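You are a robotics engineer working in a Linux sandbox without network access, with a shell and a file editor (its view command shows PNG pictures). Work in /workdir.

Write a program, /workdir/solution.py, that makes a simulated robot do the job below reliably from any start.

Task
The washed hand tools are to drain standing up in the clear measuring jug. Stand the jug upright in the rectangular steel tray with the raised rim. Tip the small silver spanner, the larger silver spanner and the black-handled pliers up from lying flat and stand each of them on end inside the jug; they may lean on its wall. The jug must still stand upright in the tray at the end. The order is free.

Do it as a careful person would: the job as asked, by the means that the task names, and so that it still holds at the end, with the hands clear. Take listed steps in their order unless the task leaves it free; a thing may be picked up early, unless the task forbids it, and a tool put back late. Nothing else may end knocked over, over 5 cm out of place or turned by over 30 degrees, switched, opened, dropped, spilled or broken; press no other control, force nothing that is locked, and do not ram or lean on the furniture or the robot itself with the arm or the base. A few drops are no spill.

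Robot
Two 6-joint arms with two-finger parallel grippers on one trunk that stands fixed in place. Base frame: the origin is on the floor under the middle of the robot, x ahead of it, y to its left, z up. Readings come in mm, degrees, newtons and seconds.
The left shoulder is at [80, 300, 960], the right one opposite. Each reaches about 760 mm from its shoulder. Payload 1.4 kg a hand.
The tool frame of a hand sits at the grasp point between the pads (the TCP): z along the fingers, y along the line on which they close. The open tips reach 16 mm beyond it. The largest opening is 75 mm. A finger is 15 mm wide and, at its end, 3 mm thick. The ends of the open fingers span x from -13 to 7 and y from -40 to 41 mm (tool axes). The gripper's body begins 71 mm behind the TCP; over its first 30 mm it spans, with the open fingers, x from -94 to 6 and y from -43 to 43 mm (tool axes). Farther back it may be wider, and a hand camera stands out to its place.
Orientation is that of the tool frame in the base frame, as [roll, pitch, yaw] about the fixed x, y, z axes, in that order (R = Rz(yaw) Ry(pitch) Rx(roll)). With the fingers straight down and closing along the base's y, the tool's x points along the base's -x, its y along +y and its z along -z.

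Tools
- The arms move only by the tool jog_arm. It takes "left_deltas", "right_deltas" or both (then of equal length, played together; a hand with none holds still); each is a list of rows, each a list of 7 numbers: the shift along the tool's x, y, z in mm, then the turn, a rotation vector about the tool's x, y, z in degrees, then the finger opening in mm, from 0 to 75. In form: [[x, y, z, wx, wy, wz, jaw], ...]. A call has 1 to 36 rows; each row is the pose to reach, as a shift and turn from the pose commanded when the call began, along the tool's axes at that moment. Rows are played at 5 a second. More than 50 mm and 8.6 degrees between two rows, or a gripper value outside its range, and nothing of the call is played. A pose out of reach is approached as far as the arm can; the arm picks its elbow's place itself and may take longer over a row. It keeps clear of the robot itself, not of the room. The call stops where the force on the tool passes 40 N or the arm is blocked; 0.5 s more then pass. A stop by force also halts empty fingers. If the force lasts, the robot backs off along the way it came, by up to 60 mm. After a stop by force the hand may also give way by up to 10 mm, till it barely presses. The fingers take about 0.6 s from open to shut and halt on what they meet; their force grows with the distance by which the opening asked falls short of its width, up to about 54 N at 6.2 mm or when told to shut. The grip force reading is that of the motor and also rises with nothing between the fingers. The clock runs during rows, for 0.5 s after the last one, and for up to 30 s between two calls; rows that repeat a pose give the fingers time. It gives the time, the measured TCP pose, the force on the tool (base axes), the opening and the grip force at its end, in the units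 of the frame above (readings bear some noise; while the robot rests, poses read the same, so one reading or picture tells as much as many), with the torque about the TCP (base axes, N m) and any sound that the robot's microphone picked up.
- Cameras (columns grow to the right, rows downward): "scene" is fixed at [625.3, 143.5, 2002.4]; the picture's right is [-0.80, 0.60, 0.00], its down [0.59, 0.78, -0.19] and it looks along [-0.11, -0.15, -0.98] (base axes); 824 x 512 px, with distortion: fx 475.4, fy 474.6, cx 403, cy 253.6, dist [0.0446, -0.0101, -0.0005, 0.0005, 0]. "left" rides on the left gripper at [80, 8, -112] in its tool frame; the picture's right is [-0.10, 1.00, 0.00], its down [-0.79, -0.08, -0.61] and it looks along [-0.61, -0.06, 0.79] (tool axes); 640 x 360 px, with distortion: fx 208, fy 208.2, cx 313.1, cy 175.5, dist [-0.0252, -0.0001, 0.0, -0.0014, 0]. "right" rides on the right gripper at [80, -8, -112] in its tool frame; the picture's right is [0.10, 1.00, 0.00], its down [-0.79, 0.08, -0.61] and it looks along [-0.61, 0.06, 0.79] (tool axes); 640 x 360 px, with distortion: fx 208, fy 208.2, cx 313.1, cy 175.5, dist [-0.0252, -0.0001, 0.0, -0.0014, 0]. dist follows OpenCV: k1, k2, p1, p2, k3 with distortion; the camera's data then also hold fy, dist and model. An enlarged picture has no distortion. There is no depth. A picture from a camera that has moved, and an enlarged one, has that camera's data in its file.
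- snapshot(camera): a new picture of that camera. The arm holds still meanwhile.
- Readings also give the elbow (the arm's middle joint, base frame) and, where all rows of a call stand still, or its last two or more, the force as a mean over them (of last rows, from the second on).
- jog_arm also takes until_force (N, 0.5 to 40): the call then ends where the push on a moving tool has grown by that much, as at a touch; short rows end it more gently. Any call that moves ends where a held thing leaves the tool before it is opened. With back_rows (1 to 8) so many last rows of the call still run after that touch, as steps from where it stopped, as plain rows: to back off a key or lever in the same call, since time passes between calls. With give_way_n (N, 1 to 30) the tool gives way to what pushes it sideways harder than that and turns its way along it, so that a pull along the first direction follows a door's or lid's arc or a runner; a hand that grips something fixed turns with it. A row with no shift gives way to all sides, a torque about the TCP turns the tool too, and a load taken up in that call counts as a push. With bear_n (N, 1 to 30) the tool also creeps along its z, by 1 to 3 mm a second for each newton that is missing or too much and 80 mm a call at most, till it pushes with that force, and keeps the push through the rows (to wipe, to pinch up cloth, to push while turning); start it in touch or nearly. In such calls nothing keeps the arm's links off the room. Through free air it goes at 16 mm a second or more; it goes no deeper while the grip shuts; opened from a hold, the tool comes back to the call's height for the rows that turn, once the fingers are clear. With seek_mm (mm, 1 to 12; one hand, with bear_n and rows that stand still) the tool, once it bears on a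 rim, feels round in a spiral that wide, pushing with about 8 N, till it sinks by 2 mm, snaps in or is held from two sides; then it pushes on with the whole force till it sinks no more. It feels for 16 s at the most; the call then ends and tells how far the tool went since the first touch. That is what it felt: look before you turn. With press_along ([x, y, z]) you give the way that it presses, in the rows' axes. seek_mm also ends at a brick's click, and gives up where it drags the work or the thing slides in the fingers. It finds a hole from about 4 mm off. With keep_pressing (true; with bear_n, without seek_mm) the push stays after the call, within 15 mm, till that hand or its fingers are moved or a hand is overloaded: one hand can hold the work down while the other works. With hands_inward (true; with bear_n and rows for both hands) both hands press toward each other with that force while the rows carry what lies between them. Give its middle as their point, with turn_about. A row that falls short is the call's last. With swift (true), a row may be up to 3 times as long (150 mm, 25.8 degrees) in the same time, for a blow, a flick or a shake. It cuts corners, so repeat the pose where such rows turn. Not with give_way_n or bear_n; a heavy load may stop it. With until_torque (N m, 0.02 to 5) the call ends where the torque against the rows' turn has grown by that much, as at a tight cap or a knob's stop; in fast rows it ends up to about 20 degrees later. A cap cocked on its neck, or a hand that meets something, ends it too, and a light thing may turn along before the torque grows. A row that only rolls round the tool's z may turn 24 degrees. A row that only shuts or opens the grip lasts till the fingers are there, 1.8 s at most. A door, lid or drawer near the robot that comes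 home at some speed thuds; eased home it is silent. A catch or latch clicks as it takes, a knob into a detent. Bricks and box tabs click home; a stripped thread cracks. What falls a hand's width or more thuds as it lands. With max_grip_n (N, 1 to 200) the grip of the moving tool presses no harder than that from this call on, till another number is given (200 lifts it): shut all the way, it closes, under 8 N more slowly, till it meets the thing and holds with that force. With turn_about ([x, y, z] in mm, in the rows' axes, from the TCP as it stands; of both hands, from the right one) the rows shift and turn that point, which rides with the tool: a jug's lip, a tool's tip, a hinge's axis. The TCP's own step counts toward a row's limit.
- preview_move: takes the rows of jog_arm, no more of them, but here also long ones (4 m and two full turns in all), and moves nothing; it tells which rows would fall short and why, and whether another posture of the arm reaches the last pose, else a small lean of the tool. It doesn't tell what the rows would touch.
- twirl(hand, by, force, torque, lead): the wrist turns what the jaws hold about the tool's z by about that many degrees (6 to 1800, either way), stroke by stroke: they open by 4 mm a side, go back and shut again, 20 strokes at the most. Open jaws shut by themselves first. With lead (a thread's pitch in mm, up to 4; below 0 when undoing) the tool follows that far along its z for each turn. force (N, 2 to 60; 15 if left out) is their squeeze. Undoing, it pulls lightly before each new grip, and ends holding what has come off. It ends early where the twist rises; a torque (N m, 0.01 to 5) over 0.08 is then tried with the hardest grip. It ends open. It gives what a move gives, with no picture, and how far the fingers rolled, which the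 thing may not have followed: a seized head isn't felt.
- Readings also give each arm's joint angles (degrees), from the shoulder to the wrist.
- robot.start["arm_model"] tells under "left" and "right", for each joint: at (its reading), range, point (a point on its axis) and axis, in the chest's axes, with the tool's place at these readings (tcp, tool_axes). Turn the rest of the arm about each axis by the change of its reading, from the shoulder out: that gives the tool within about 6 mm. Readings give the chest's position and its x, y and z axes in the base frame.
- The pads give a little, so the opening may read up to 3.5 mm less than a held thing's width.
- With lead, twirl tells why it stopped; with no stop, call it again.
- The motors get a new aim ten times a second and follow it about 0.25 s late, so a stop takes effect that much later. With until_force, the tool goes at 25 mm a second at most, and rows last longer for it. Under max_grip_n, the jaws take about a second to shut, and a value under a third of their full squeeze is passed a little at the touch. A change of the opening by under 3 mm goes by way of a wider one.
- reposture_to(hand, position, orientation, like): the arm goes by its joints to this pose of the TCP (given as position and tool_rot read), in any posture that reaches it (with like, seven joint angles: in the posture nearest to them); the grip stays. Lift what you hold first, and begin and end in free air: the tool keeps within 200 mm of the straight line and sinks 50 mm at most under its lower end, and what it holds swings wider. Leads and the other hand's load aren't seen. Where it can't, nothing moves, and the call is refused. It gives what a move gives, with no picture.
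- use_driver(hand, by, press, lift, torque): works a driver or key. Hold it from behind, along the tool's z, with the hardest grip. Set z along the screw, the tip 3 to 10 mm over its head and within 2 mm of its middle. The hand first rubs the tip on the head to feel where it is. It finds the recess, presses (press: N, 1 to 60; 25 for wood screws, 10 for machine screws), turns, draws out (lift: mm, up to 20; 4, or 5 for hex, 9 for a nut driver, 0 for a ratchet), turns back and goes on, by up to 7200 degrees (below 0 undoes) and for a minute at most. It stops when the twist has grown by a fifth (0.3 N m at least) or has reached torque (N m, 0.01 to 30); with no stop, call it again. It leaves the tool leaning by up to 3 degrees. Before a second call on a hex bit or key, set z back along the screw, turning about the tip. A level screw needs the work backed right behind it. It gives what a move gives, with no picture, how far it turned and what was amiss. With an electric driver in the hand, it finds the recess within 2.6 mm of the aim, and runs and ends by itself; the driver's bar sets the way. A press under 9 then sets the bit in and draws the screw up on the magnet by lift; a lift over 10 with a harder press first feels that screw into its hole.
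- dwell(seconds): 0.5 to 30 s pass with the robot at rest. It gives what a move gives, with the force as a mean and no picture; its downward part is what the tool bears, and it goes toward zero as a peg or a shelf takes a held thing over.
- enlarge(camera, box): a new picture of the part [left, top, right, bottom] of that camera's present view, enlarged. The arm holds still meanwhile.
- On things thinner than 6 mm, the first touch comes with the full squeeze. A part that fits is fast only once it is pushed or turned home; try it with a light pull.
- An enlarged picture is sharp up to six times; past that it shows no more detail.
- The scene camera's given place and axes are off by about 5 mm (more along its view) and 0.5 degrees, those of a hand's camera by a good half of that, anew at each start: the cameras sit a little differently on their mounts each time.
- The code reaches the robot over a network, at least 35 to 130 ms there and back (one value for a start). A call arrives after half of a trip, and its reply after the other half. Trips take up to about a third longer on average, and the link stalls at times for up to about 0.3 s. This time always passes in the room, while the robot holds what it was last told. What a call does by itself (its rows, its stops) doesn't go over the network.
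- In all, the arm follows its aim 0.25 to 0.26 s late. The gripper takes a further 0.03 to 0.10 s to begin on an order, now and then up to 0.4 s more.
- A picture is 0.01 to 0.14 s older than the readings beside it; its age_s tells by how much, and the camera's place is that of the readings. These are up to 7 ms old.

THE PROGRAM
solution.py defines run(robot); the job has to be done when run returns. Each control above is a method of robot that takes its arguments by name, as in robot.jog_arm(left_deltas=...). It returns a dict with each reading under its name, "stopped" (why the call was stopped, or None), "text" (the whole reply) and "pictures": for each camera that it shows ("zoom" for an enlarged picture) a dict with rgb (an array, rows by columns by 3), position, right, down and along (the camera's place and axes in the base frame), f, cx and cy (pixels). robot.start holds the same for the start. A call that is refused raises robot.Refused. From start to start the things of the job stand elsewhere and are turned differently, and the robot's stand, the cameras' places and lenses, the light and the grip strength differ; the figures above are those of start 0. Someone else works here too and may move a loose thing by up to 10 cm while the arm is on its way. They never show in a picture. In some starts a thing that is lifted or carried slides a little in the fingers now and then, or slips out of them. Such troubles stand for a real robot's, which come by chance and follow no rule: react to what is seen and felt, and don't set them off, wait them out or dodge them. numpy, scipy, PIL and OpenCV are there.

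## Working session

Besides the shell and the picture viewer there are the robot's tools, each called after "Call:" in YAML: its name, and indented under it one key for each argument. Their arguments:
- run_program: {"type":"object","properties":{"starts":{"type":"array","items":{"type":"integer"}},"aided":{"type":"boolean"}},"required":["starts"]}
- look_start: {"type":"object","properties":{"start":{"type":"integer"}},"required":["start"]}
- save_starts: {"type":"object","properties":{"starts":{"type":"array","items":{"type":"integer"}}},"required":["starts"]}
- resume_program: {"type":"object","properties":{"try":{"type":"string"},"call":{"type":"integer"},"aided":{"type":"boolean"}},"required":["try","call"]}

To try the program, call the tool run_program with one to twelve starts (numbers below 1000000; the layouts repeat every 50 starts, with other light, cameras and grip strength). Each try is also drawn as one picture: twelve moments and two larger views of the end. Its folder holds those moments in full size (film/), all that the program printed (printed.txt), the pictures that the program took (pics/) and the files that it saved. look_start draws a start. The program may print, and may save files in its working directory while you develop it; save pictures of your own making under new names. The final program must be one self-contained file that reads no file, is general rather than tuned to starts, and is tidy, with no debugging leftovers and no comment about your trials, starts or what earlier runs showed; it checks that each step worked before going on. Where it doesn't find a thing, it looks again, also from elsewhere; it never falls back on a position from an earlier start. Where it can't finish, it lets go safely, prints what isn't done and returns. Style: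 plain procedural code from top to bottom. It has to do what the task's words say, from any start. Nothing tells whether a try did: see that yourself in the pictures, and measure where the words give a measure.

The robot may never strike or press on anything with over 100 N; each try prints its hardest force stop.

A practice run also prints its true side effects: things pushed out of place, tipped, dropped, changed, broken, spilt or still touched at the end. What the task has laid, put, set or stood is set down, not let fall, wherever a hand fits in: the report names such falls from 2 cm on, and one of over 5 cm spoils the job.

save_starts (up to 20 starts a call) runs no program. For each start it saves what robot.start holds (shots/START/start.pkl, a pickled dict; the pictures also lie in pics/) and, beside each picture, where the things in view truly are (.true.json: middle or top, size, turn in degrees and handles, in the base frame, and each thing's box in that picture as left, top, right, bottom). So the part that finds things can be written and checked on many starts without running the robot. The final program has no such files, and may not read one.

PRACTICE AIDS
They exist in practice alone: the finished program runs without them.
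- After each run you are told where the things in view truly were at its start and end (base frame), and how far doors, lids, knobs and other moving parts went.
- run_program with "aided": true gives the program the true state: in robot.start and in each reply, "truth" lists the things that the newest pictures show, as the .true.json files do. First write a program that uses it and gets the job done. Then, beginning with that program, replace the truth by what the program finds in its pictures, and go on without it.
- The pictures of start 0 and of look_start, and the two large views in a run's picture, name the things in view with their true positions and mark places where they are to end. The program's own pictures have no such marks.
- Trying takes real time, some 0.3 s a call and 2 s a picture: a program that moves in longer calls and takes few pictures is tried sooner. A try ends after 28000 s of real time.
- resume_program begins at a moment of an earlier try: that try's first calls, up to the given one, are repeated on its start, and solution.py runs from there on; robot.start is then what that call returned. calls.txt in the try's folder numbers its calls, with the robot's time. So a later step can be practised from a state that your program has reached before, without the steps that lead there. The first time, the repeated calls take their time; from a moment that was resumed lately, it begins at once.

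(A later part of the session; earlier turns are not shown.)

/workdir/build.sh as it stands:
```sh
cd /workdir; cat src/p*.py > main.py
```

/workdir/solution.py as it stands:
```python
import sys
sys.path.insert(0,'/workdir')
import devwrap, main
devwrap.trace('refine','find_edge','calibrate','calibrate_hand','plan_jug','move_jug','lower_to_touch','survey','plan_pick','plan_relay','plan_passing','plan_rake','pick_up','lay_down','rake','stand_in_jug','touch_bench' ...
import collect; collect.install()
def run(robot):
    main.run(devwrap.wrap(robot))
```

Call:
run_program:
  starts: [200,201,202,204,205,208,209,214,215,216,217,218]
  aided: true

```text
start 200: the program ran to its end; ended at 439 s after 299 calls; force stops 0; side effects: none; picture: runs/043_start200/film.png
truly, at the start (base frame, mm): measuring jug middle [609.0, -238.0, 972.0], turned 36.0 degrees; drying tray top [538.0, 25.0, 901.0], turned -180.0 degrees; spanner middle [431.0, 343.0, 903.0], turned -52.0 degrees; oil jug top [597.0, -247.0, 904.0], turned 36.0 degrees; spanner middle [514.0, 446.0, 904.0], turned -92.0 degrees; circlip pliers middle [604.0, 220.0, 905.0], turned -144.0 degrees; spanners drawer middle [560.0, -300.0, 740.0], slid to 0.0 (shut 0.0, open 400.0); pliers handle middle [602.0, 255.0, 906.0], turned to -0.0 degrees (shut 0.0, open 14.0); drying tray middle [538.0, 25.0, 909.0], turned -180.0 degrees; bearings drawer middle [560.0, -300.0, 624.0], slid to 0.0 (shut 0.0, open 400.0); steel tongs middle [516.0, -636.0, 908.0], turned -90.0 degrees
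truly, at the end (base frame, mm): measuring jug middle [539.0, 16.0, 976.0], turned 33.0 degrees; drying tray top [538.0, 25.0, 901.0], turned -180.0 degrees; spanner middle [559.0, -6.0, 977.0], turned 141.0 degrees; spanner middle [538.0, -11.0, 988.0], turned -63.0 degrees; circlip pliers middle [525.0, 3.0, 988.0], turned 145.0 degrees; steel tongs middle [516.0, -636.0, 908.0], turned -90.0 degrees; inspection cover middle [500.0, 760.0, 904.0], turned -90.0 degrees
truly, parts that move: spanners drawer slides from 0 (shut) to 400 (open) mm: 0 at the start, 0 to 0 on the way, 0 at the end; pliers handle turns from 0 (shut) to 14 (open) degrees: -0 at the start, -0 to 1 on the way, 0 at the end; bearings drawer slides from 0 (shut) to 400 (open) mm: 0 at the start, 0 to 0 on the way, 0 at the end; bolted input shaft turns from 0 (shut) to 360 (open) degrees: 0 at the start, 0 to 0 on the way, 0 at the end; bolt shank slides from 0 (shut) to 42 (open) mm: 0 at the start, 0 to 0 on the way, 0 at the end; outer mounting bolt turns from 0 (shut) to 9474 (open) degrees: 0 at the start, 0 to 0 on the way, 0 at the end; bolt shank slides from 0 (shut) to 63 (open) mm: 0 at the start, 0 to 0 on the way, 0 at the end; inner mounting bolt turns from 0 (shut) to 14283 (open) degrees: 0 at the start, 0 to 0 on the way, 0 at the end
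Looking again: the pliers did not show under the hand.
The jug stands in the tray with all three tools in it.

start 201: the program ran to its end; ended at 425 s after 296 calls; force stops 0; side effects: none; picture: runs/043_start201/film.png
truly, at the start (base frame, mm): measuring jug middle [477.0, -386.0, 972.0], turned 167.0 degrees; drying tray top [495.0, 66.0, 901.0], turned 104.0 degrees; spanner middle [429.0, 489.0, 903.0], turned -80.0 degrees; oil jug top [491.0, -389.0, 904.0], turned 167.0 degrees; spanner middle [439.0, 332.0, 903.0], turned -5.0 degrees; circlip pliers middle [614.0, 372.0, 905.0], turned 77.0 degrees; drying tray middle [495.0, 66.0, 909.0], turned 104.0 degrees; steel tongs middle [516.0, -636.0, 908.0], turned -90.0 degrees; pliers handle middle [639.0, 347.0, 906.0], turned to -0.0 degrees (shut 0.0, open 14.0); spanners drawer middle [560.0, -300.0, 740.0], slid to 0.0 (shut 0.0, open 400.0); bearings drawer middle [560.0, -300.0, 624.0], slid to 0.0 (shut 0.0, open 400.0); steel parts dish middle [730.0, -480.0, 921.0], turned -90.0 degrees
truly, at the end (base frame, mm): measuring jug middle [486.0, 34.0, 976.0], turned -99.0 degrees; drying tray top [495.0, 66.0, 901.0], turned 104.0 degrees; spanner middle [518.0, 59.0, 976.0], turned 4.0 degrees; oil jug top [488.0, 49.0, 908.0], turned -99.0 degrees; spanner middle [496.0, 10.0, 993.0], turned 119.0 degrees; circlip pliers middle [492.0, 39.0, 987.0], turned -175.0 degrees; steel tongs middle [516.0, -636.0, 908.0], turned -90.0 degrees; inspection cover middle [500.0, 760.0, 904.0], turned -90.0 degrees
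truly, parts that move: pliers handle turns from 0 (shut) to 14 (open) degrees: -0 at the start, -0 to -0 on the way, -0 at the end; spanners drawer slides from 0 (shut) to 400 (open) mm: 0 at the start, 0 to 0 on the way, 0 at the end; bearings drawer slides from 0 (shut) to 400 (open) mm: 0 at the start, 0 to 0 on the way, 0 at the end; bolted input shaft turns from 0 (shut) to 360 (open) degrees: 0 at the start, 0 to 0 on the way, 0 at the end; inner mounting bolt turns from 0 (shut) to 14283 (open) degrees: 0 at the start, 0 to 0 on the way, 0 at the end; bolt shank slides from 0 (shut) to 63 (open) mm: 0 at the start, 0 to 0 on the way, 0 at the end
The jug stands in the tray with all three tools in it.

start 202: the program ran to its end; ended at 406 s after 278 calls; force stops 0; side effects: none; picture: runs/043_start202/film.png
truly, at the start (base frame, mm): measuring jug middle [477.0, -470.0, 972.0], turned -61.0 degrees; drying tray top [536.0, -76.0, 901.0], turned -130.0 degrees; spanner middle [439.0, 290.0, 903.0], turned -41.0 degrees; oil jug top [470.0, -457.0, 904.0], turned -61.0 degrees; spanner middle [530.0, 250.0, 904.0], turned -90.0 degrees; circlip pliers middle [631.0, 347.0, 905.0], turned 71.0 degrees; steel tongs middle [516.0, -736.0, 908.0], turned -90.0 degrees; spanners drawer middle [560.0, -400.0, 740.0], slid to 0.0 (shut 0.0, open 400.0); pliers handle middle [654.0, 320.0, 906.0], turned to -0.0 degrees (shut 0.0, open 14.0); bearings drawer middle [560.0, -400.0, 624.0], slid to 0.0 (shut 0.0, open 400.0); inspection cover middle [500.0, 660.0, 904.0], turned -90.0 degrees; steel parts dish middle [730.0, -580.0, 921.0], turned -90.0 degrees; heater dial middle [605.0, -868.0, 936.0], turned to 0.0 degrees (shut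 0.0, open 90.0); drying tray middle [536.0, -76.0, 909.0], turned -130.0 degrees
truly, at the end (base frame, mm): measuring jug middle [543.0, -91.0, 976.0], turned -73.0 degrees; drying tray top [536.0, -76.0, 901.0], turned -130.0 degrees; spanner middle [537.0, -92.0, 963.0], turned 3.0 degrees; oil jug top [539.0, -77.0, 908.0], turned -73.0 degrees; spanner middle [517.0, -82.0, 988.0], turned -17.0 degrees; circlip pliers middle [535.0, -87.0, 987.0], turned 145.0 degrees; inspection cover middle [500.0, 660.0, 904.0], turned -90.0 degrees
truly, parts that move: spanners drawer slides from 0 (shut) to 400 (open) mm: 0 at the start, 0 to 0 on the way, 0 at the end; pliers handle turns from 0 (shut) to 14 (open) degrees: -0 at the start, -0 to -0 on the way, -0 at the end; bearings drawer slides from 0 (shut) to 400 (open) mm: 0 at the start, 0 to 0 on the way, 0 at the end; heater dial turns from 0 (shut) to 90 (open) degrees: 0 at the start, 0 to 0 on the way, 0 at the end; bolted input shaft turns from 0 (shut) to 360 (open) degrees: 0 at the start, 0 to 0 on the way, 0 at the end; inner mounting bolt turns from 0 (shut) to 14283 (open) degrees: 0 at the start, 0 to 0 on the way, 0 at the end; bolt shank slides from 0 (shut) to 63 (open) mm: 0 at the start, 0 to 0 on the way, 0 at the end; gauge lifter slides from 0 (shut) to 20 (open) mm: -0 at the start, -0 to -0 on the way, -0 at the end
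The jug stands in the tray with all three tools in it.

start 204: the program ran to its end; ended at 446 s after 304 calls; force stops 0; side effects: none; picture: runs/043_start204/film.png
truly, at the start (base frame, mm): measuring jug middle [539.0, -471.0, 972.0], turned -23.0 degrees; drying tray top [540.0, -13.0, 901.0], turned -4.0 degrees; spanner middle [449.0, 369.0, 903.0], turned -95.0 degrees; oil jug top [526.0, -465.0, 904.0], turned -23.0 degrees; spanner middle [524.0, 206.0, 904.0], turned 81.0 degrees; circlip pliers middle [626.0, 245.0, 905.0], turned 67.0 degrees; steel tongs middle [516.0, -736.0, 908.0], turned -90.0 degrees; spanners drawer middle [560.0, -400.0, 740.0], slid to 0.0 (shut 0.0, open 400.0); pliers handle middle [647.0, 216.0, 906.0], turned to -0.0 degrees (shut 0.0, open 14.0); bearings drawer middle [560.0, -400.0, 624.0], slid to 0.0 (shut 0.0, open 400.0); drying tray middle [540.0, -13.0, 909.0], turned -4.0 degrees; steel parts dish middle [730.0, -580.0, 921.0], turned -90.0 degrees; inspection cover middle [500.0, 660.0, 904.0], turned -90.0 degrees; heater dial middle [605.0, -868.0, 936.0], turned to 0.0 degrees (shut 0.0, open 90.0)
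truly, at the end (base frame, mm): measuring jug middle [562.0, -22.0, 976.0], turned -23.0 degrees; spanner middle [581.0, -28.0, 977.0], turned -27.0 degrees; spanner middle [555.0, -25.0, 984.0], turned -53.0 degrees; circlip pliers middle [541.0, -27.0, 987.0], turned 140.0 degrees; inspection cover middle [500.0, 660.0, 904.0], turned -90.0 degrees; steel tongs middle [516.0, -736.0, 908.0], turned -90.0 degrees
truly, parts that move: spanners drawer slides from 0 (shut) to 400 (open) mm: 0 at the start, 0 to 0 on the way, 0 at the end; pliers handle turns from 0 (shut) to 14 (open) degrees: -0 at the start, -0 to -0 on the way, -0 at the end; bearings drawer slides from 0 (shut) to 400 (open) mm: 0 at the start, 0 to 0 on the way, 0 at the end; heater dial turns from 0 (shut) to 90 (open) degrees: 0 at the start, 0 to 0 on the way, 0 at the end; bolted input shaft turns from 0 (shut) to 360 (open) degrees: 0 at the start, 0 to 0 on the way, 0 at the end; inner mounting bolt turns from 0 (shut) to 14283 (open) degrees: 0 at the start, 0 to 0 on the way, 0 at the end; bolt shank slides from 0 (shut) to 63 (open) mm: 0 at the start, 0 to 0 on the way, 0 at the end; gauge lifter slides from 0 (shut) to 20 (open) mm: -0 at the start, -0 to -0 on the way, -0 at the end
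Looking again: the small spanner slipped out of the fingers.
Looking again: the large spanner slipped out of the fingers.
The jug stands in the tray with all three tools in it.

start 205: the program ran to its end; ended at 420 s after 286 calls; force stops 0; side effects: none; picture: runs/043_start205/film.png
truly, at the start (base frame, mm): measuring jug middle [531.0, -292.0, 972.0], turned 148.0 degrees; drying tray top [437.0, -6.0, 901.0], turned -4.0 degrees; spanner middle [382.0, 266.0, 903.0], turned -22.0 degrees; oil jug top [543.0, -300.0, 904.0], turned 148.0 degrees; spanner middle [490.0, 261.0, 904.0], turned 83.0 degrees; circlip pliers middle [572.0, 312.0, 905.0], turned 101.0 degrees; pliers handle middle [605.0, 299.0, 906.0], turned to -0.0 degrees (shut 0.0, open 14.0); steel tongs middle [466.0, -686.0, 908.0], turned -90.0 degrees; drying tray middle [437.0, -6.0, 909.0], turned -4.0 degrees; spanners drawer middle [510.0, -350.0, 740.0], slid to 0.0 (shut 0.0, open 400.0); neutral switch middle [689.0, 104.0, 910.0], turned -135.0 degrees; pump drive gear middle [711.0, 154.0, 907.0], turned -96.0 degrees
truly, at the end (base frame, mm): measuring jug middle [434.0, -23.0, 976.0], turned -117.0 degrees; drying tray top [437.0, -6.0, 901.0], turned -4.0 degrees; spanner middle [479.0, -11.0, 977.0], turned 177.0 degrees; oil jug top [441.0, -10.0, 908.0], turned -117.0 degrees; spanner middle [432.0, -47.0, 992.0], turned 78.0 degrees; circlip pliers middle [428.0, -36.0, 996.0], turned 105.0 degrees; inspection cover middle [450.0, 710.0, 904.0], turned -90.0 degrees; steel tongs middle [466.0, -686.0, 908.0], turned -90.0 degrees
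truly, parts that move: pliers handle turns from 0 (shut) to 14 (open) degrees: -0 at the start, -0 to -0 on the way, -0 at the end; spanners drawer slides from 0 (shut) to 400 (open) mm: 0 at the start, 0 to 0 on the way, 0 at the end; bolted input shaft turns from 0 (shut) to 360 (open) degrees: 0 at the start, 0 to 0 on the way, 0 at the end; bolt shank slides from 0 (shut) to 42 (open) mm: 0 at the start, 0 to 0 on the way, 0 at the end; outer mounting bolt turns from 0 (shut) to 9474 (open) degrees: 0 at the start, 0 to 0 on the way, 0 at the end; bolt shank slides from 0 (shut) to 63 (open) mm: 0 at the start, 0 to 0 on the way, 0 at the end; bearings drawer slides from 0 (shut) to 400 (open) mm: 0 at the start, 0 to 0 on the way, 0 at the end; inner mounting bolt turns from 0 (shut) to 14283 (open) degrees: 0 at the start, 0 to 0 on the way, 0 at the end
Looking again: the jug is no longer where it was seen.
The jug stands in the tray with all three tools in it.

start 208: the program ran to its end; ended at 484 s after 328 calls; force stops 0; side effects: none; picture: runs/043_start208/film.png
truly, at the start (base frame, mm): measuring jug middle [707.0, -371.0, 972.0], turned 145.0 degrees; drying tray top [573.0, -16.0, 901.0], turned 116.0 degrees; spanner middle [510.0, 298.0, 903.0], turned -70.0 degrees; oil jug top [719.0, -379.0, 904.0], turned 145.0 degrees; spanner middle [620.0, 290.0, 904.0], turned -77.0 degrees; circlip pliers middle [700.0, 250.0, 905.0], turned -90.0 degrees; pliers handle middle [670.0, 269.0, 906.0], turned to -0.0 degrees (shut 0.0, open 14.0); spanners drawer middle [660.0, -400.0, 740.0], slid to 0.0 (shut 0.0, open 400.0); drying tray middle [573.0, -16.0, 909.0], turned 116.0 degrees; bearings drawer middle [660.0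, -400.0, 624.0], slid to 0.0 (shut 0.0, open 400.0); inspection cover middle [600.0, 660.0, 904.0], turned -90.0 degrees
truly, at the end (base frame, mm): measuring jug middle [572.0, -33.0, 976.0], turned -127.0 degrees; drying tray top [573.0, -16.0, 901.0], turned 117.0 degrees; spanner middle [615.0, -38.0, 978.0], turned 166.0 degrees; oil jug top [581.0, -21.0, 908.0], turned -127.0 degrees; spanner middle [595.0, -39.0, 988.0], turned 130.0 degrees; circlip pliers middle [575.0, -33.0, 987.0], turned 149.0 degrees
truly, parts that move: pliers handle turns from 0 (shut) to 14 (open) degrees: -0 at the start, -0 to 0.8 on the way, 0.1 at the end; spanners drawer slides from 0 (shut) to 400 (open) mm: 0 at the start, 0 to 0 on the way, 0 at the end; bearings drawer slides from 0 (shut) to 400 (open) mm: 0 at the start, 0 to 0 on the way, 0 at the end; bolted input shaft turns from 0 (shut) to 360 (open) degrees: 0 at the start, 0 to 0 on the way, 0 at the end; bolt shank slides from 0 (shut) to 42 (open) mm: 0 at the start, 0 to 0 on the way, 0 at the end; outer mounting bolt turns from 0 (shut) to 9474 (open) degrees: 0 at the start, 0 to 0 on the way, 0 at the end; gauge lifter slides from 0 (shut) to 20 (open) mm: -0 at the start, -0 to -0 on the way, -0 at the end; hosed input shaft turns from 0 (shut) to 360 (open) degrees: -0 at the start, -0 to -0 on the way, -0 at the end
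The jug stands in the tray with all three tools in it.

start 209: the program ran to its end; ended at 498 s after 340 calls; force stops 0; side effects: none; picture: runs/043_start209/film.png
truly, at the start (base frame, mm): measuring jug middle [543.0, -331.0, 972.0], turned -68.0 degrees; drying tray top [652.0, 22.0, 901.0], turned 110.0 degrees; spanner middle [573.0, 326.0, 903.0], turned 91.0 degrees; oil jug top [538.0, -317.0, 904.0], turned -68.0 degrees; spanner middle [630.0, 350.0, 904.0], turned -90.0 degrees; circlip pliers middle [704.0, 311.0, 905.0], turned -85.0 degrees; pliers handle middle [672.0, 327.0, 906.0], turned to -0.0 degrees (shut 0.0, open 14.0); drying tray middle [652.0, 22.0, 909.0], turned 110.0 degrees; spanners drawer middle [660.0, -300.0, 740.0], slid to 0.0 (shut 0.0, open 400.0); cross screwdriver middle [680.0, -430.0, 730.0], turned -90.0 degrees; bearings drawer middle [660.0, -300.0, 624.0], slid to 0.0 (shut 0.0, open 400.0)
truly, at the end (base frame, mm): measuring jug middle [657.0, 19.0, 976.0], turned -50.0 degrees; spanner middle [656.0, 42.0, 962.0], turned -52.0 degrees; spanner middle [632.0, 20.0, 984.0], turned 149.0 degrees; circlip pliers middle [647.0, 13.0, 989.0], turned 160.0 degrees
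truly, parts that move: pliers handle turns from 0 (shut) to 14 (open) degrees: -0 at the start, -0 to 1.1 on the way, 1.1 at the end; spanners drawer slides from 0 (shut) to 400 (open) mm: 0 at the start, 0 to 0 on the way, 0 at the end; bearings drawer slides from 0 (shut) to 400 (open) mm: 0 at the start, 0 to 0 on the way, 0 at the end; bolted input shaft turns from 0 (shut) to 360 (open) degrees: 0 at the start, 0 to 0 on the way, 0 at the end
Looking again: the pliers did not show under the hand.
The jug stands in the tray with all three tools in it.

start 214: the program ran to its end; ended at 475 s after 325 calls; force stops 0; side effects: none; picture: runs/043_start214/film.png
truly, at the start (base frame, mm): measuring jug middle [497.0, -353.0, 972.0], turned -34.0 degrees; drying tray top [471.0, 28.0, 901.0], turned -11.0 degrees; spanner middle [430.0, 352.0, 903.0], turned -160.0 degrees; oil jug top [485.0, -345.0, 904.0], turned -34.0 degrees; spanner middle [537.0, 257.0, 904.0], turned -87.0 degrees; circlip pliers middle [606.0, 307.0, 905.0], turned 96.0 degrees; drying tray middle [471.0, 28.0, 909.0], turned -11.0 degrees; spanners drawer middle [560.0, -400.0, 740.0], slid to 0.0 (shut 0.0, open 400.0); pliers handle middle [638.0, 292.0, 906.0], turned to -0.0 degrees (shut 0.0, open 14.0); steel tongs middle [516.0, -736.0, 908.0], turned -90.0 degrees; bearings drawer middle [560.0, -400.0, 624.0], slid to 0.0 (shut 0.0, open 400.0); inspection cover middle [500.0, 660.0, 904.0], turned -90.0 degrees
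truly, at the end (base frame, mm): measuring jug middle [489.0, 13.0, 976.0], turned -36.0 degrees; spanner middle [505.0, 30.0, 975.0], turned 2.0 degrees; spanner middle [466.0, -15.0, 993.0], turned 79.0 degrees; circlip pliers middle [471.0, 11.0, 987.0], turned 139.0 degrees; inspection cover middle [500.0, 660.0, 904.0], turned -90.0 degrees
truly, parts that move: spanners drawer slides from 0 (shut) to 400 (open) mm: 0 at the start, 0 to 0 on the way, 0 at the end; pliers handle turns from 0 (shut) to 14 (open) degrees: -0 at the start, -0 to 7 on the way, -0 at the end; bearings drawer slides from 0 (shut) to 400 (open) mm: 0 at the start, 0 to 0 on the way, 0 at the end; bolted input shaft turns from 0 (shut) to 360 (open) degrees: 0 at the start, 0 to 0 on the way, 0 at the end; gauge lifter slides from 0 (shut) to 20 (open) mm: -0 at the start, -0 to -0 on the way, -0 at the end; hosed input shaft turns from 0 (shut) to 360 (open) degrees: -0 at the start, -0 to -0 on the way, -0 at the end
The jug stands in the tray with all three tools in it.

start 215: the simulator could not run this start; take another

start 216: the program ran to its end; ended at 426 s after 296 calls; force stops 0; side effects: none; picture: runs/043_start216/film.png
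truly, at the start (base frame, mm): measuring jug middle [559.0, -272.0, 972.0], turned 176.0 degrees; drying tray top [480.0, 45.0, 901.0], turned -153.0 degrees; spanner middle [384.0, 437.0, 903.0], turned 84.0 degrees; oil jug top [574.0, -273.0, 904.0], turned 176.0 degrees; spanner middle [470.0, 373.0, 904.0], turned -84.0 degrees; circlip pliers middle [561.0, 455.0, 905.0], turned -95.0 degrees; steel tongs middle [466.0, -636.0, 908.0], turned -90.0 degrees; pliers handle middle [533.0, 476.0, 906.0], turned to -0.0 degrees (shut 0.0, open 14.0); drying tray middle [480.0, 45.0, 909.0], turned -153.0 degrees; neutral switch middle [689.0, 154.0, 910.0], turned -135.0 degrees; spanners drawer middle [510.0, -300.0, 740.0], slid to 0.0 (shut 0.0, open 400.0); pump drive gear middle [711.0, 204.0, 907.0], turned -96.0 degrees; pump ring gear middle [716.0, 204.0, 907.0], turned -95.0 degrees; breather middle [692.0, 133.0, 907.0], turned 37.0 degrees; washer middle [690.0, 112.0, 901.0], turned -90.0 degrees; heater dial middle [555.0, -768.0, 936.0], turned to 0.0 degrees (shut 0.0, open 90.0)
truly, at the end (base frame, mm): measuring jug middle [485.0, 25.0, 976.0], turned -89.0 degrees; drying tray top [480.0, 45.0, 901.0], turned -153.0 degrees; spanner middle [518.0, 42.0, 976.0], turned 164.0 degrees; oil jug top [485.0, 40.0, 908.0], turned -89.0 degrees; spanner middle [483.0, 4.0, 992.0], turned -96.0 degrees; circlip pliers middle [487.0, 35.0, 986.0], turned 160.0 degrees; steel tongs middle [466.0, -636.0, 908.0], turned -90.0 degrees; inspection cover middle [450.0, 760.0, 904.0], turned -90.0 degrees
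truly, parts that move: pliers handle turns from 0 (shut) to 14 (open) degrees: -0 at the start, -0 to 2.4 on the way, -0 at the end; spanners drawer slides from 0 (shut) to 400 (open) mm: 0 at the start, 0 to 0 on the way, 0 at the end; heater dial turns from 0 (shut) to 90 (open) degrees: 0 at the start, 0 to 0 on the way, 0 at the end; bolted input shaft turns from 0 (shut) to 360 (open) degrees: 0 at the start, 0 to 0 on the way, 0 at the end; bolt shank slides from 0 (shut) to 42 (open) mm: 0 at the start, 0 to 0 on the way, 0 at the end; outer mounting bolt turns from 0 (shut) to 9474 (open) degrees: 0 at the start, 0 to 0 on the way, 0 at the end; bolt shank slides from 0 (shut) to 63 (open) mm: 0 at the start, 0 to 0 on the way, 0 at the end; inner mounting bolt turns from 0 (shut) to 14283 (open) degrees: 0 at the start, 0 to 0 on the way, 0 at the end
The jug stands in the tray with all three tools in it.

start 217: the program ran to its end; ended at 395 s after 269 calls; force stops 0; side effects: none; picture: runs/043_start217/film.png
truly, at the start (base frame, mm): measuring jug middle [603.0, -394.0, 972.0], turned 174.0 degrees; drying tray top [535.0, -64.0, 901.0], turned 123.0 degrees; spanner middle [435.0, 221.0, 903.0], turned 66.0 degrees; oil jug top [618.0, -396.0, 904.0], turned 174.0 degrees; spanner middle [518.0, 302.0, 904.0], turned -92.0 degrees; circlip pliers middle [600.0, 250.0, 905.0], turned -90.0 degrees; pliers handle middle [570.0, 269.0, 906.0], turned to -0.0 degrees (shut 0.0, open 14.0); spanners drawer middle [560.0, -400.0, 740.0], slid to 0.0 (shut 0.0, open 400.0); drying tray middle [535.0, -64.0, 909.0], turned 123.0 degrees; bearings drawer middle [560.0, -400.0, 624.0], slid to 0.0 (shut 0.0, open 400.0);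 inspection cover middle [500.0, 660.0, 904.0], turned -90.0 degrees
truly, at the end (base frame, mm): measuring jug middle [532.0, -86.0, 976.0], turned -108.0 degrees; spanner middle [564.0, -91.0, 976.0], turned 150.0 degrees; oil jug top [537.0, -72.0, 908.0], turned -108.0 degrees; spanner middle [545.0, -93.0, 988.0], turned -74.0 degrees; circlip pliers middle [536.0, -77.0, 988.0], turned 154.0 degrees; inspection cover middle [500.0, 660.0, 904.0], turned -90.0 degrees
truly, parts that move: pliers handle turns from 0 (shut) to 14 (open) degrees: -0 at the start, -0 to 0.4 on the way, 0.4 at the end; spanners drawer slides from 0 (shut) to 400 (open) mm: 0 at the start, 0 to 0 on the way, 0 at the end; bearings drawer slides from 0 (shut) to 400 (open) mm: 0 at the start, 0 to 0 on the way, 0 at the end; bolted input shaft turns from 0 (shut) to 360 (open) degrees: 0 at the start, 0 to 0 on the way, 0 at the end; heater dial turns from 0 (shut) to 90 (open) degrees: 0 at the start, 0 to 0 on the way, 0 at the end; bolt shank slides from 0 (shut) to 63 (open) mm: 0 at the start, 0 to 0 on the way, 0 at the end; inner mounting bolt turns from 0 (shut) to 14283 (open) degrees: 0 at the start, 0 to 0 on the way, 0 at the end; gauge lifter slides from 0 (shut) to 20 (open) mm: -0 at the start, -0 to -0 on the way, -0 at the end
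Looking again: the large spanner did not show under the hand.
The jug stands in the tray with all three tools in it.

start 218: the program ran to its end; ended at 605 s after 370 calls; force stops 0; side effects: none; picture: runs/043_start218/film.png
truly, at the start (base frame, mm): measuring jug middle [526.0, -238.0, 972.0], turned 58.0 degrees; drying tray top [494.0, 28.0, 901.0], turned 160.0 degrees; spanner middle [406.0, 431.0, 903.0], turned -69.0 degrees; spanner middle [537.0, 328.0, 904.0], turned -87.0 degrees; circlip pliers middle [620.0, 380.0, 905.0], turned 97.0 degrees; spanners drawer middle [560.0, -300.0, 740.0], slid to 0.0 (shut 0.0, open 400.0); drying tray middle [494.0, 28.0, 909.0], turned 160.0 degrees; pliers handle middle [652.0, 365.0, 906.0], turned to -0.0 degrees (shut 0.0, open 14.0); bearings drawer middle [560.0, -300.0, 624.0], slid to 0.0 (shut 0.0, open 400.0); steel tongs middle [516.0, -636.0, 908.0], turned -90.0 degrees
truly, at the end (base frame, mm): measuring jug middle [510.0, 34.0, 976.0], turned 34.0 degrees; drying tray top [494.0, 28.0, 901.0], turned 160.0 degrees; spanner middle [532.0, 34.0, 977.0], turned -3.0 degrees; oil jug top [498.0, 26.0, 908.0], turned 34.0 degrees; spanner middle [493.0, -11.0, 993.0], turned -119.0 degrees; circlip pliers middle [493.0, 1.0, 997.0], turned 123.0 degrees; steel tongs middle [516.0, -636.0, 908.0], turned -90.0 degrees; inspection cover middle [500.0, 760.0, 904.0], turned -90.0 degrees
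truly, parts that move: spanners drawer slides from 0 (shut) to 400 (open) mm: 0 at the start, 0 to 0 on the way, 0 at the end; pliers handle turns from 0 (shut) to 14 (open) degrees: -0 at the start, -0 to 4.1 on the way, -0 at the end; bearings drawer slides from 0 (shut) to 400 (open) mm: 0 at the start, 0 to 0 on the way, 0 at the end; bolted input shaft turns from 0 (shut) to 360 (open) degrees: 0 at the start, 0 to 0 on the way, 0 at the end; inner mounting bolt turns from 0 (shut) to 14283 (open) degrees: 0 at the start, 0 to 0 on the way, 0 at the end; bolt shank slides from 0 (shut) to 63 (open) mm: 0 at the start, 0 to 0 on the way, 0 at the end; hosed input shaft turns from 0 (shut) to 360 (open) degrees: -0 at the start, -0 to -0 on the way, -0 at the end
Looking again: the fingers missed the jug's wall.
Looking again: the jug is no longer where it was seen.
The jug stands in the tray with all three tools in it.
```

```bash
cd /workdir; python t_tilts.py 040 043; python hi.py 043_start218 | cut -c1-140 | head -14
```

```text
040_73 l:s a30b0 x48 s-1.7 z1025 j0,0 [75 - -] | l:l a12b0 x51 s-4.5 z1037 j1,0 [75 58 -] | l:p a0b10 x-62 s13.4 z1068 j-1,0 [75 62 56]
040_74 l:s a30b0 x-52 s6.89 z1038 j0,0 [78 - -] | l:l a18b0 x-59 s6.25 z1058 j0,-1 [78 64 -] | l:p a0b10 x-62 s8.00 z1063 j0,0 [77 75 57]
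040_75 l:s a30b0 x48 s-0.5 z1026 j0,0 [77 - -] | l:l a12b0 x51 s-2.5 z1039 j0,0 [77 64 -] | l:p a0b10 x-62 s-5.5 z1050 j0,0 [76 64 60]
040_76 l:l a12b0 x51 s3.23 z1050 j0,0 [- 73 -] | l:p a8b10 x-64 s3.73 z1060 j0,1 [- 73 58]
040_77 l:s a30b0 x48 s-2.8 z1024 j0,0 [79 - -] | l:l a12b0 x51 s1.01 z1045 j0,-1 [79 63 -] | l:p a8b10 x-64 s3.45 z1061 j0,1 [80 63 60]
040_78 l:s a24b0 x-50 s-2.1 z1027 j0,0 [72 - -] | l:l a18b0 x53 s-5.7 z1037 j0,0 [72 62 -] | l:p a8b-10 x-63 s-5.7 z1054 j6,-6 [72 56 59]
043_200 l:s a30b0 x-52 s-2.1 z1029 j0,0 [77 - -] | l:l a24b0 x54 s-5.8 z1043 j0,-1 [77 64 -] | l:p a0b10 x-62 s-4.3 z1051 j0,0 [77 64 59]
043_201 l:s a30b0 x48 s-2.6 z1023 j0,0 [72 - -] | l:l a24b0 x-60 s-1.3 z1054 j0,0 [72 76 -] | l:p a8b-10 x-63 s-0.7 z1061 j-1,0 [72 75 58]
043_202 l:s a24b0 x-66 s2.32 z1048 j0,0 [75 - -] | l:l a18b0 x-59 s7.50 z1062 j0,0 [72 69 -] | l:p a8b-10 x-63 s6.78 z1068 j1,-1 [52 69 58]
043_204 l:s a24b0 x46 s-1.1 z1024 j0,0 [75 - -] | l:l a18b0 x53 s-2.1 z1045 j0,0 [75 63 -] | l:p a8b-10 x-63 s6.76 z1068 j-1,1 [75 58 58]
043_205 l:s a30b0 x-52 s2.84 z1034 j0,0 [79 - -] | l:l a12b0 x-57 s-0.6 z1052 j0,-1 [79 75 -] | l:p a0b-10 x-61 s6.85 z1066 j0,0 [79 75 73]
043_208 l:s a24b0 x-50 s0.69 z1031 j0,0 [79 - -] | l:l a24b0 x-60 s-0.4 z1055 j0,-1 [79 64 -] | l:p a0b10 x-62 s-1.1 z1054 j0,0 [79 65 58]
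043_209 l:s a12b0 x-63 s-9.5 z1033 j-7,-2 [81 - -] | l:l a24b0 x54 s-0.5 z1049 j0,0 [56 58 -] | l:p a8b10 x-64 s-2.3 z1055 j0,0 [49 61 60]
043_214 l:s a30b0 x48 s-2.1 z1023 j0,0 [70 - -] | l:l a12b0 x-57 s-2.0 z1051 j0,0 [70 75 -] | l:p a8b0 x-63 s3.19 z1064 j0,1 [70 75 58]
043_216 l:s a30b0 x-52 s-0.7 z1030 j1,0 [76 - -] | l:l a18b0 x53 s-7.8 z1041 j0,0 [76 73 -] | l:p a8b10 x-64 s0.27 z1058 j-1,0 [76 73 59]
043_217 l:s a24b0 x-50 s-7.3 z1023 j-2,0 [75 - -] | l:l a18b0 x53 s-0.7 z1047 j0,-1 [75 64 -] | l:p a0b10 x-62 s-1.3 z1054 j0,0 [75 64 59]
043_218 l:s a30b0 x48 s-2.6 z1024 j0,0 [75 - -] | l:l a18b0 x53 s-0.4 z1048 j0,0 [75 75 -] | l:p a0b-10 x-61 s5.80 z1065 j0,0 [75 75 74]
== 043_start218
30 CAL right [0.1 0.2 0.4 2.6 0.9 1.8] [12.5 -5.3 -6.3] (0.48,0.73)
48 CAL [-0.1 0.3 -0.2 1.2 -1.7 0.3] [15.8 -5.4 1.1] (0.41,0.53)
51 still_there(right jug) -> True 
55 move_jug -> the fingers missed the jug's wall 
66 still_there(right jug) -> True 
72 still_there(right tray) -> True 
80 move_jug -> None 
87 plan_pick(small -4.50) -> grip(a30 b0 [48. -0. 16.4]) 
93 WATCH [433. -212.2 1121.8]
96 hover(small {place:[412.4 427.6 290.4] ([429.1 382.6 916.4],.)) -> (0.65,([428.7 376.9 916.4],.)) 
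110 still_there(jug) -> True 
111 SIDE small fit 0.50 turn [7. 2.4 3.8] foot moved 5 tilt plan 104 est 101 true 104 [-8.8 14.8 3.2]
129 lower_into_jug -> -2.66 
```

```bash
cd /workdir; python hi.py 043_start218 | cut -c1-120 | sed -n '15,45p'; grep -a -B2 "still_there.*False" runs/043*/log.txt | cut -c1-170; for r in runs/040* runs/043*; do echo -n "${r:14}: "; grep -a -B1 "^still_there(.* jug" $r/log.txt | grep -a refine | sed 's/.*-> (\([0-9.]*\),.*/\1/' | tr '\n' ' '; echo; done
```

```text
139 change_in_jug -> 1150.30 
139 put_in_jug -> None 
144 plan_relay(large) -> (grip(a20 b0 [-50.2 -0. 16.7]),[522. 350. 270.]) 
147 hover(large {place:[545.7 323.5 272.3] ([543.7 373.6 916.7],.)) -> (0.90,([541.9 368.1 916.7],.)) 
172 lay_down -> None 
179 plan_pick(large -4.50) -> grip(a18 b0 [53.3 -0. 16.8]) 
184 WATCH [327.4 -49.6 1165.1]
187 hover(large {place:[520.4 358.6 270.3] ([520.7 305.3 916.8],.)) -> (0.64,([518.8 300.7 916.8],.)) 
201 still_there(jug) -> True 
202 SIDE large fit 0.34 turn [-9.1 -1.7 -3.1] foot moved 4 tilt plan 106 est 107 true 107 [-7.1 10.4 1.4]
220 lower_into_jug -> -0.46 
230 change_in_jug -> 1166.00 
230 put_in_jug -> None 
234 plan_relay(pliers) -> (grip(a10 b-20 [-40.8 37.7 18.4]),[572. 405. 105.]) 
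237 hover(pliers {place:[648.8 379.5 97.7] ([617. 334. 918.4],.)) -> (0.51,([616. 331.6 918.4],.)) 
262 lay_down -> None 
268 plan_pick(pliers -4.50) -> grip(a8 b-10 [-63.8 40.3 17.7]) 
273 WATCH [268. -109. 1143.1]
276 hover(pliers {place:[579.8 411.5 100.9] ([552.4 341.2 917.7],.)) -> (0.59,([549.8 335.2 917.7],.)) 
291 still_there(jug) -> False 
304 lay_down -> None 
304 stand_in_jug -> the jug is no longer where it was seen 
313 put_in_jug -> the jug is no longer where it was seen 
317 plan_pick(pliers -4.50) -> grip(a0 b-10 [-61.9 40.1 17.1]) 
322 WATCH [268.1 -109.7 1143.9]
325 hover(pliers {place:[584.5 421.4 100.4] ([556.3 353.3 917.1],.)) -> (0.54,([554.1 346.8 917.1],.)) 
340 still_there(jug) -> True 
341 SIDE pliers fit 0.38 turn [-8.6 1.8 0.2] foot moved 9 tilt plan 78 est 76 true 78 [-9.8 7.8 -2.3]
357 lower_into_jug -> 5.80 
367 change_in_jug -> 3823.69 
367 put_in_jug -> None 
runs/043_start205/log.txt-  #44 enlarge scene jug[596,-299,972]y148t0z900 small[382,266,903]y-22t1z899 large[490,261,904]y83t1z898 pliers[572,312,905]y101t0z898 tray[437,
runs/043_start205/log.txt-refine(pic jug [ 539.4 -295.1 148.2]) -> (-0.00,[ 538.4 -295.1 148.4]) [0.0s]
runs/043_start205/log.txt:still_there(right jug) -> False [0.1s]
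--
runs/043_start218/log.txt-  #291 enlarge scene jug[510,34,976]y34t0z904 small[532,34,977]y-3t75z907 large[494,-11,993]y-115t75z907 pliers[485,12,1172]y141t80z1079 tray[49
runs/043_start218/log.txt-refine(pic jug [507.1 15.1 33.4]) -> (0.00,[507.1 15.1 33.4]) [0.0s]
runs/043_start218/log.txt:still_there(left jug) -> False [0.0s]
73: 0.28 0.68 0.50 0.47 0.24 
74: 0.60 0.49 0.42 0.36 
75: 0.63 0.52 0.29 0.36 
76: 0.64 0.46 0.38 
77: 0.73 0.52 0.46 0.41 
78: 0.65 0.56 0.52 0.50 0.53 0.51 
200: 0.64 0.51 0.39 0.34 
201: 0.82 0.47 0.48 0.40 
202: 0.66 0.52 0.44 0.45 
204: 0.66 0.55 0.52 0.44 
205: refine(pic jug [ 539.4 -295.1 148.2]) -> (-0.00,[ 538.4 -295.1 148.4]) [0.0s] 0.27 0.45 0.45 0.40 
208: 0.46 0.44 0.42 0.36 
209: 0.67 0.49 0.43 0.42 
214: 0.65 0.47 0.50 0.41 
216: 0.63 0.46 0.37 0.33 
217: 0.69 0.45 0.41 0.37 
218: 0.66 0.62 0.54 0.48 0.00 0.16 
```

```bash
cd /workdir; sh build.sh; cp main.py solution.py; cp main.py keep/solution_v7.py; python -m pyflakes solution.py 2>&1 | head; awk 'length>120{print FILENAME": "FNR}' solution.py; grep -n "open(\|pickle\|truth\|import " solution.py
```

```text
python3.13: No module named pyflakes
6:import cv2
7:import numpy as np
8:from scipy.fft import fft2, ifft2, next_fast_len
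9:from scipy.ndimage import map_coordinates
10:from scipy.optimize import minimize
11:from scipy.spatial import cKDTree
12:from scipy.spatial.transform import Rotation
```

Call:
run_program:
  starts: [30,31,32,33,34]

```text
start 30: the program ran to its end; ended at 505 s after 352 calls; force stops 0; side effects: none; picture: runs/044_start30/film.png
truly, at the start (base frame, mm): measuring jug middle [551.0, -262.0, 972.0], turned -70.0 degrees; drying tray top [510.0, 0.0, 901.0], turned 153.0 degrees; spanner middle [428.0, 385.0, 903.0], turned -134.0 degrees; oil jug top [546.0, -248.0, 904.0], turned -70.0 degrees; spanner middle [543.0, 279.0, 904.0], turned -92.0 degrees; circlip pliers middle [600.0, 350.0, 905.0], turned -90.0 degrees; pliers handle middle [570.0, 369.0, 906.0], turned to -0.0 degrees (shut 0.0, open 14.0); spanners drawer middle [560.0, -300.0, 740.0], slid to 0.0 (shut 0.0, open 400.0); bearings drawer middle [560.0, -300.0, 624.0], slid to 0.0 (shut 0.0, open 400.0); drying tray middle [510.0, 0.0, 909.0], turned 153.0 degrees; steel tongs middle [516.0, -636.0, 908.0], turned -90.0 degrees
truly, at the end (base frame, mm): measuring jug middle [519.0, -13.0, 976.0], turned -50.0 degrees; spanner middle [546.0, -5.0, 977.0], turned -6.0 degrees; oil jug top [509.0, -2.0, 908.0], turned -50.0 degrees; spanner middle [497.0, -38.0, 993.0], turned 93.0 degrees; circlip pliers middle [527.0, -21.0, 995.0], turned 180.0 degrees; steel tongs middle [516.0, -636.0, 908.0], turned -90.0 degrees; inspection cover middle [500.0, 760.0, 904.0], turned -90.0 degrees
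truly, parts that move: pliers handle turns from 0 (shut) to 14 (open) degrees: -0 at the start, -0 to 1.7 on the way, -0 at the end; spanners drawer slides from 0 (shut) to 400 (open) mm: 0 at the start, 0 to 0 on the way, 0 at the end; bearings drawer slides from 0 (shut) to 400 (open) mm: 0 at the start, 0 to 0 on the way, 0 at the end; bolted input shaft turns from 0 (shut) to 360 (open) degrees: 0 at the start, 0 to 0 on the way, 0 at the end; bolt shank slides from 0 (shut) to 42 (open) mm: 0 at the start, 0 to 0 on the way, 0 at the end; outer mounting bolt turns from 0 (shut) to 9474 (open) degrees: 0 at the start, 0 to 0 on the way, 0 at the end; bolt shank slides from 0 (shut) to 63 (open) mm: 0 at the start, 0 to 0 on the way, 0 at the end; inner mounting bolt turns from 0 (shut) to 14283 (open) degrees: 0 at the start, 0 to 0 on the way, 0 at the end
The jug stands in the tray with all three tools in it.

start 31: the program ran to its end; ended at 620 s after 423 calls; force stops 0; side effects: none; picture: runs/044_start31/film.png
truly, at the start (base frame, mm): measuring jug middle [552.0, -293.0, 972.0], turned -37.0 degrees; drying tray top [602.0, 99.0, 901.0], turned 135.0 degrees; spanner middle [539.0, 352.0, 903.0], turned 50.0 degrees; spanner middle [622.0, 391.0, 904.0], turned 89.0 degrees; circlip pliers middle [698.0, 399.0, 905.0], turned -84.0 degrees; drying tray middle [602.0, 99.0, 909.0], turned 135.0 degrees; pliers handle middle [666.0, 414.0, 906.0], turned to -0.0 degrees (shut 0.0, open 14.0); spanners drawer middle [660.0, -300.0, 740.0], slid to 0.0 (shut 0.0, open 400.0); cross screwdriver middle [680.0, -430.0, 730.0], turned -90.0 degrees; bearings drawer middle [660.0, -300.0, 624.0], slid to 0.0 (shut 0.0, open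 400.0)
truly, at the end (base frame, mm): measuring jug middle [617.0, 81.0, 976.0], turned -37.0 degrees; spanner middle [637.0, 71.0, 977.0], turned 130.0 degrees; oil jug top [605.0, 90.0, 908.0], turned -37.0 degrees; spanner middle [626.0, 62.0, 991.0], turned 123.0 degrees; circlip pliers middle [603.0, 82.0, 986.0], turned 135.0 degrees
truly, parts that move: pliers handle turns from 0 (shut) to 14 (open) degrees: -0 at the start, -0 to 1.7 on the way, -0 at the end; spanners drawer slides from 0 (shut) to 400 (open) mm: 0 at the start, 0 to 0 on the way, 0 at the end; bearings drawer slides from 0 (shut) to 400 (open) mm: 0 at the start, 0 to 0 on the way, 0 at the end; bolted input shaft turns from 0 (shut) to 360 (open) degrees: 0 at the start, 0 to 0 on the way, 0 at the end; inner mounting bolt turns from 0 (shut) to 14283 (open) degrees: 0 at the start, 0 to 0 on the way, 0 at the end; bolt shank slides from 0 (shut) to 63 (open) mm: 0 at the start, 0 to 0 on the way, 0 at the end
Looking again: the small spanner slipped out of the fingers.
Looking again: the pliers did not show under the hand.
The jug stands in the tray with all three tools in it.

start 32: the program ran to its end; ended at 706 s after 522 calls; force stops 0; side effects: none; picture: runs/044_start32/film.png
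truly, at the start (base frame, mm): measuring jug middle [561.0, -378.0, 972.0], turned -2.0 degrees; drying tray top [576.0, 55.0, 901.0], turned 15.0 degrees; spanner middle [521.0, 294.0, 903.0], turned -92.0 degrees; oil jug top [546.0, -377.0, 904.0], turned -2.0 degrees; spanner middle [615.0, 335.0, 904.0], turned -96.0 degrees; circlip pliers middle [717.0, 337.0, 905.0], turned 68.0 degrees; drying tray middle [576.0, 55.0, 909.0], turned 15.0 degrees; pliers handle middle [738.0, 309.0, 906.0], turned to -0.0 degrees (shut 0.0, open 14.0); spanners drawer middle [660.0, -300.0, 740.0], slid to 0.0 (shut 0.0, open 400.0); bearings drawer middle [660.0, -300.0, 624.0], slid to 0.0 (shut 0.0, open 400.0)
truly, at the end (base frame, mm): measuring jug middle [598.0, 57.0, 976.0], turned 0.0 degrees; drying tray top [576.0, 55.0, 901.0], turned 15.0 degrees; spanner middle [618.0, 41.0, 977.0], turned 123.0 degrees; spanner middle [605.0, 42.0, 989.0], turned -70.0 degrees; circlip pliers middle [576.0, 45.0, 989.0], turned 152.0 degrees
truly, parts that move: pliers handle turns from 0 (shut) to 14 (open) degrees: -0 at the start, -0 to -0 on the way, -0 at the end; spanners drawer slides from 0 (shut) to 400 (open) mm: 0 at the start, 0 to 0 on the way, 0 at the end; bearings drawer slides from 0 (shut) to 400 (open) mm: 0 at the start, 0 to 0 on the way, 0 at the end; bolted input shaft turns from 0 (shut) to 360 (open) degrees: 0 at the start, 0 to 0 on the way, 0 at the end; inner mounting bolt turns from 0 (shut) to 14283 (open) degrees: 0 at the start, 0 to 0 on the way, 0 at the end
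Looking again: the fingers missed the small spanner.
Looking again: the pliers slipped out of the fingers.
Looking again: the jug or the tray is not seen or is out of reach.
Looking again: the jug or the tray is not seen or is out of reach.
Not done: standing the jug in the tray.

start 33: the program ran to its end; ended at 440 s after 275 calls; force stops 0; side effects: none; picture: runs/044_start33/film.png
truly, at the start (base frame, mm): measuring jug middle [606.0, -158.0, 972.0], turned -85.0 degrees; drying tray top [505.0, 107.0, 901.0], turned -60.0 degrees; spanner middle [407.0, 489.0, 903.0], turned 64.0 degrees; oil jug top [605.0, -143.0, 904.0], turned -85.0 degrees; spanner middle [505.0, 426.0, 904.0], turned -91.0 degrees; circlip pliers middle [588.0, 496.0, 905.0], turned 80.0 degrees; drying tray middle [505.0, 107.0, 909.0], turned -60.0 degrees; spanners drawer middle [560.0, -250.0, 740.0], slid to 0.0 (shut 0.0, open 400.0); steel tongs middle [516.0, -586.0, 908.0], turned -90.0 degrees; pliers handle middle [614.0, 472.0, 906.0], turned to -0.0 degrees (shut 0.0, open 14.0); bearings drawer middle [560.0, -250.0, 624.0], slid to 0.0 (shut 0.0, open 400.0); neutral switch middle [739.0, 204.0, 910.0], turned -135.0 degrees; steel parts dish middle [730.0, -430.0, 921.0], turned -90.0 degrees
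truly, at the end (base frame, mm): measuring jug middle [506.0, 95.0, 976.0], turned -88.0 degrees; spanner middle [506.0, 105.0, 961.0], turned 42.0 degrees; oil jug top [506.0, 110.0, 908.0], turned -88.0 degrees; spanner middle [509.0, 70.0, 993.0], turned -95.0 degrees; circlip pliers middle [510.0, 105.0, 986.0], turned 168.0 degrees; steel tongs middle [516.0, -586.0, 908.0], turned -90.0 degrees
truly, parts that move: spanners drawer slides from 0 (shut) to 400 (open) mm: 0 at the start, 0 to 0 on the way, 0 at the end; pliers handle turns from 0 (shut) to 14 (open) degrees: -0 at the start, -0 to -0 on the way, -0 at the end; bearings drawer slides from 0 (shut) to 400 (open) mm: 0 at the start, 0 to 0 on the way, 0 at the end; bolted input shaft turns from 0 (shut) to 360 (open) degrees: 0 at the start, 0 to 0 on the way, 0 at the end; bolt shank slides from 0 (shut) to 63 (open) mm: 0 at the start, 0 to 0 on the way, 0 at the end; inner mounting bolt turns from 0 (shut) to 14283 (open) degrees: 0 at the start, 0 to 0 on the way, 0 at the end; heater dial turns from 0 (shut) to 90 (open) degrees: 0 at the start, 0 to 0 on the way, 0 at the end
The jug stands in the tray with all three tools in it.

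start 34: the program ran to its end; ended at 490 s after 296 calls; force stops 0; side effects: none; picture: runs/044_start34/film.png
truly, at the start (base frame, mm): measuring jug middle [567.0, -262.0, 972.0], turned 170.0 degrees; drying tray top [511.0, 111.0, 901.0], turned 24.0 degrees; spanner middle [415.0, 457.0, 903.0], turned 109.0 degrees; oil jug top [581.0, -264.0, 904.0], turned 170.0 degrees; spanner middle [507.0, 377.0, 904.0], turned 84.0 degrees; circlip pliers middle [604.0, 414.0, 905.0], turned 83.0 degrees; drying tray middle [511.0, 111.0, 909.0], turned 24.0 degrees; spanners drawer middle [560.0, -300.0, 740.0], slid to 0.0 (shut 0.0, open 400.0); pliers handle middle [632.0, 392.0, 906.0], turned to -0.0 degrees (shut 0.0, open 14.0); bearings drawer middle [560.0, -300.0, 624.0], slid to 0.0 (shut 0.0, open 400.0); steel tongs middle [516.0, -636.0, 908.0], turned -90.0 degrees
truly, at the end (base frame, mm): measuring jug middle [516.0, 101.0, 976.0], turned -90.0 degrees; drying tray top [511.0, 111.0, 901.0], turned 23.0 degrees; spanner middle [544.0, 132.0, 976.0], turned -154.0 degrees; oil jug top [516.0, 116.0, 908.0], turned -90.0 degrees; spanner middle [498.0, 98.0, 989.0], turned 4.0 degrees; circlip pliers middle [537.0, 89.0, 998.0], turned 165.0 degrees; steel tongs middle [516.0, -636.0, 908.0], turned -90.0 degrees; inspection cover middle [500.0, 760.0, 904.0], turned -90.0 degrees
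truly, parts that move: spanners drawer slides from 0 (shut) to 400 (open) mm: 0 at the start, 0 to 0 on the way, 0 at the end; pliers handle turns from 0 (shut) to 14 (open) degrees: -0 at the start, -0 to 7.3 on the way, -0 at the end; bearings drawer slides from 0 (shut) to 400 (open) mm: 0 at the start, 0 to 0 on the way, 0 at the end; bolted input shaft turns from 0 (shut) to 360 (open) degrees: 0 at the start, 0 to 0 on the way, 0 at the end; bolt shank slides from 0 (shut) to 63 (open) mm: 0 at the start, 0 to 0 on the way, 0 at the end; inner mounting bolt turns from 0 (shut) to 14283 (open) degrees: 0 at the start, 0 to 0 on the way, 0 at the end
Looking again: the jug is no longer where it was seen.
The jug stands in the tray with all three tools in it.
```

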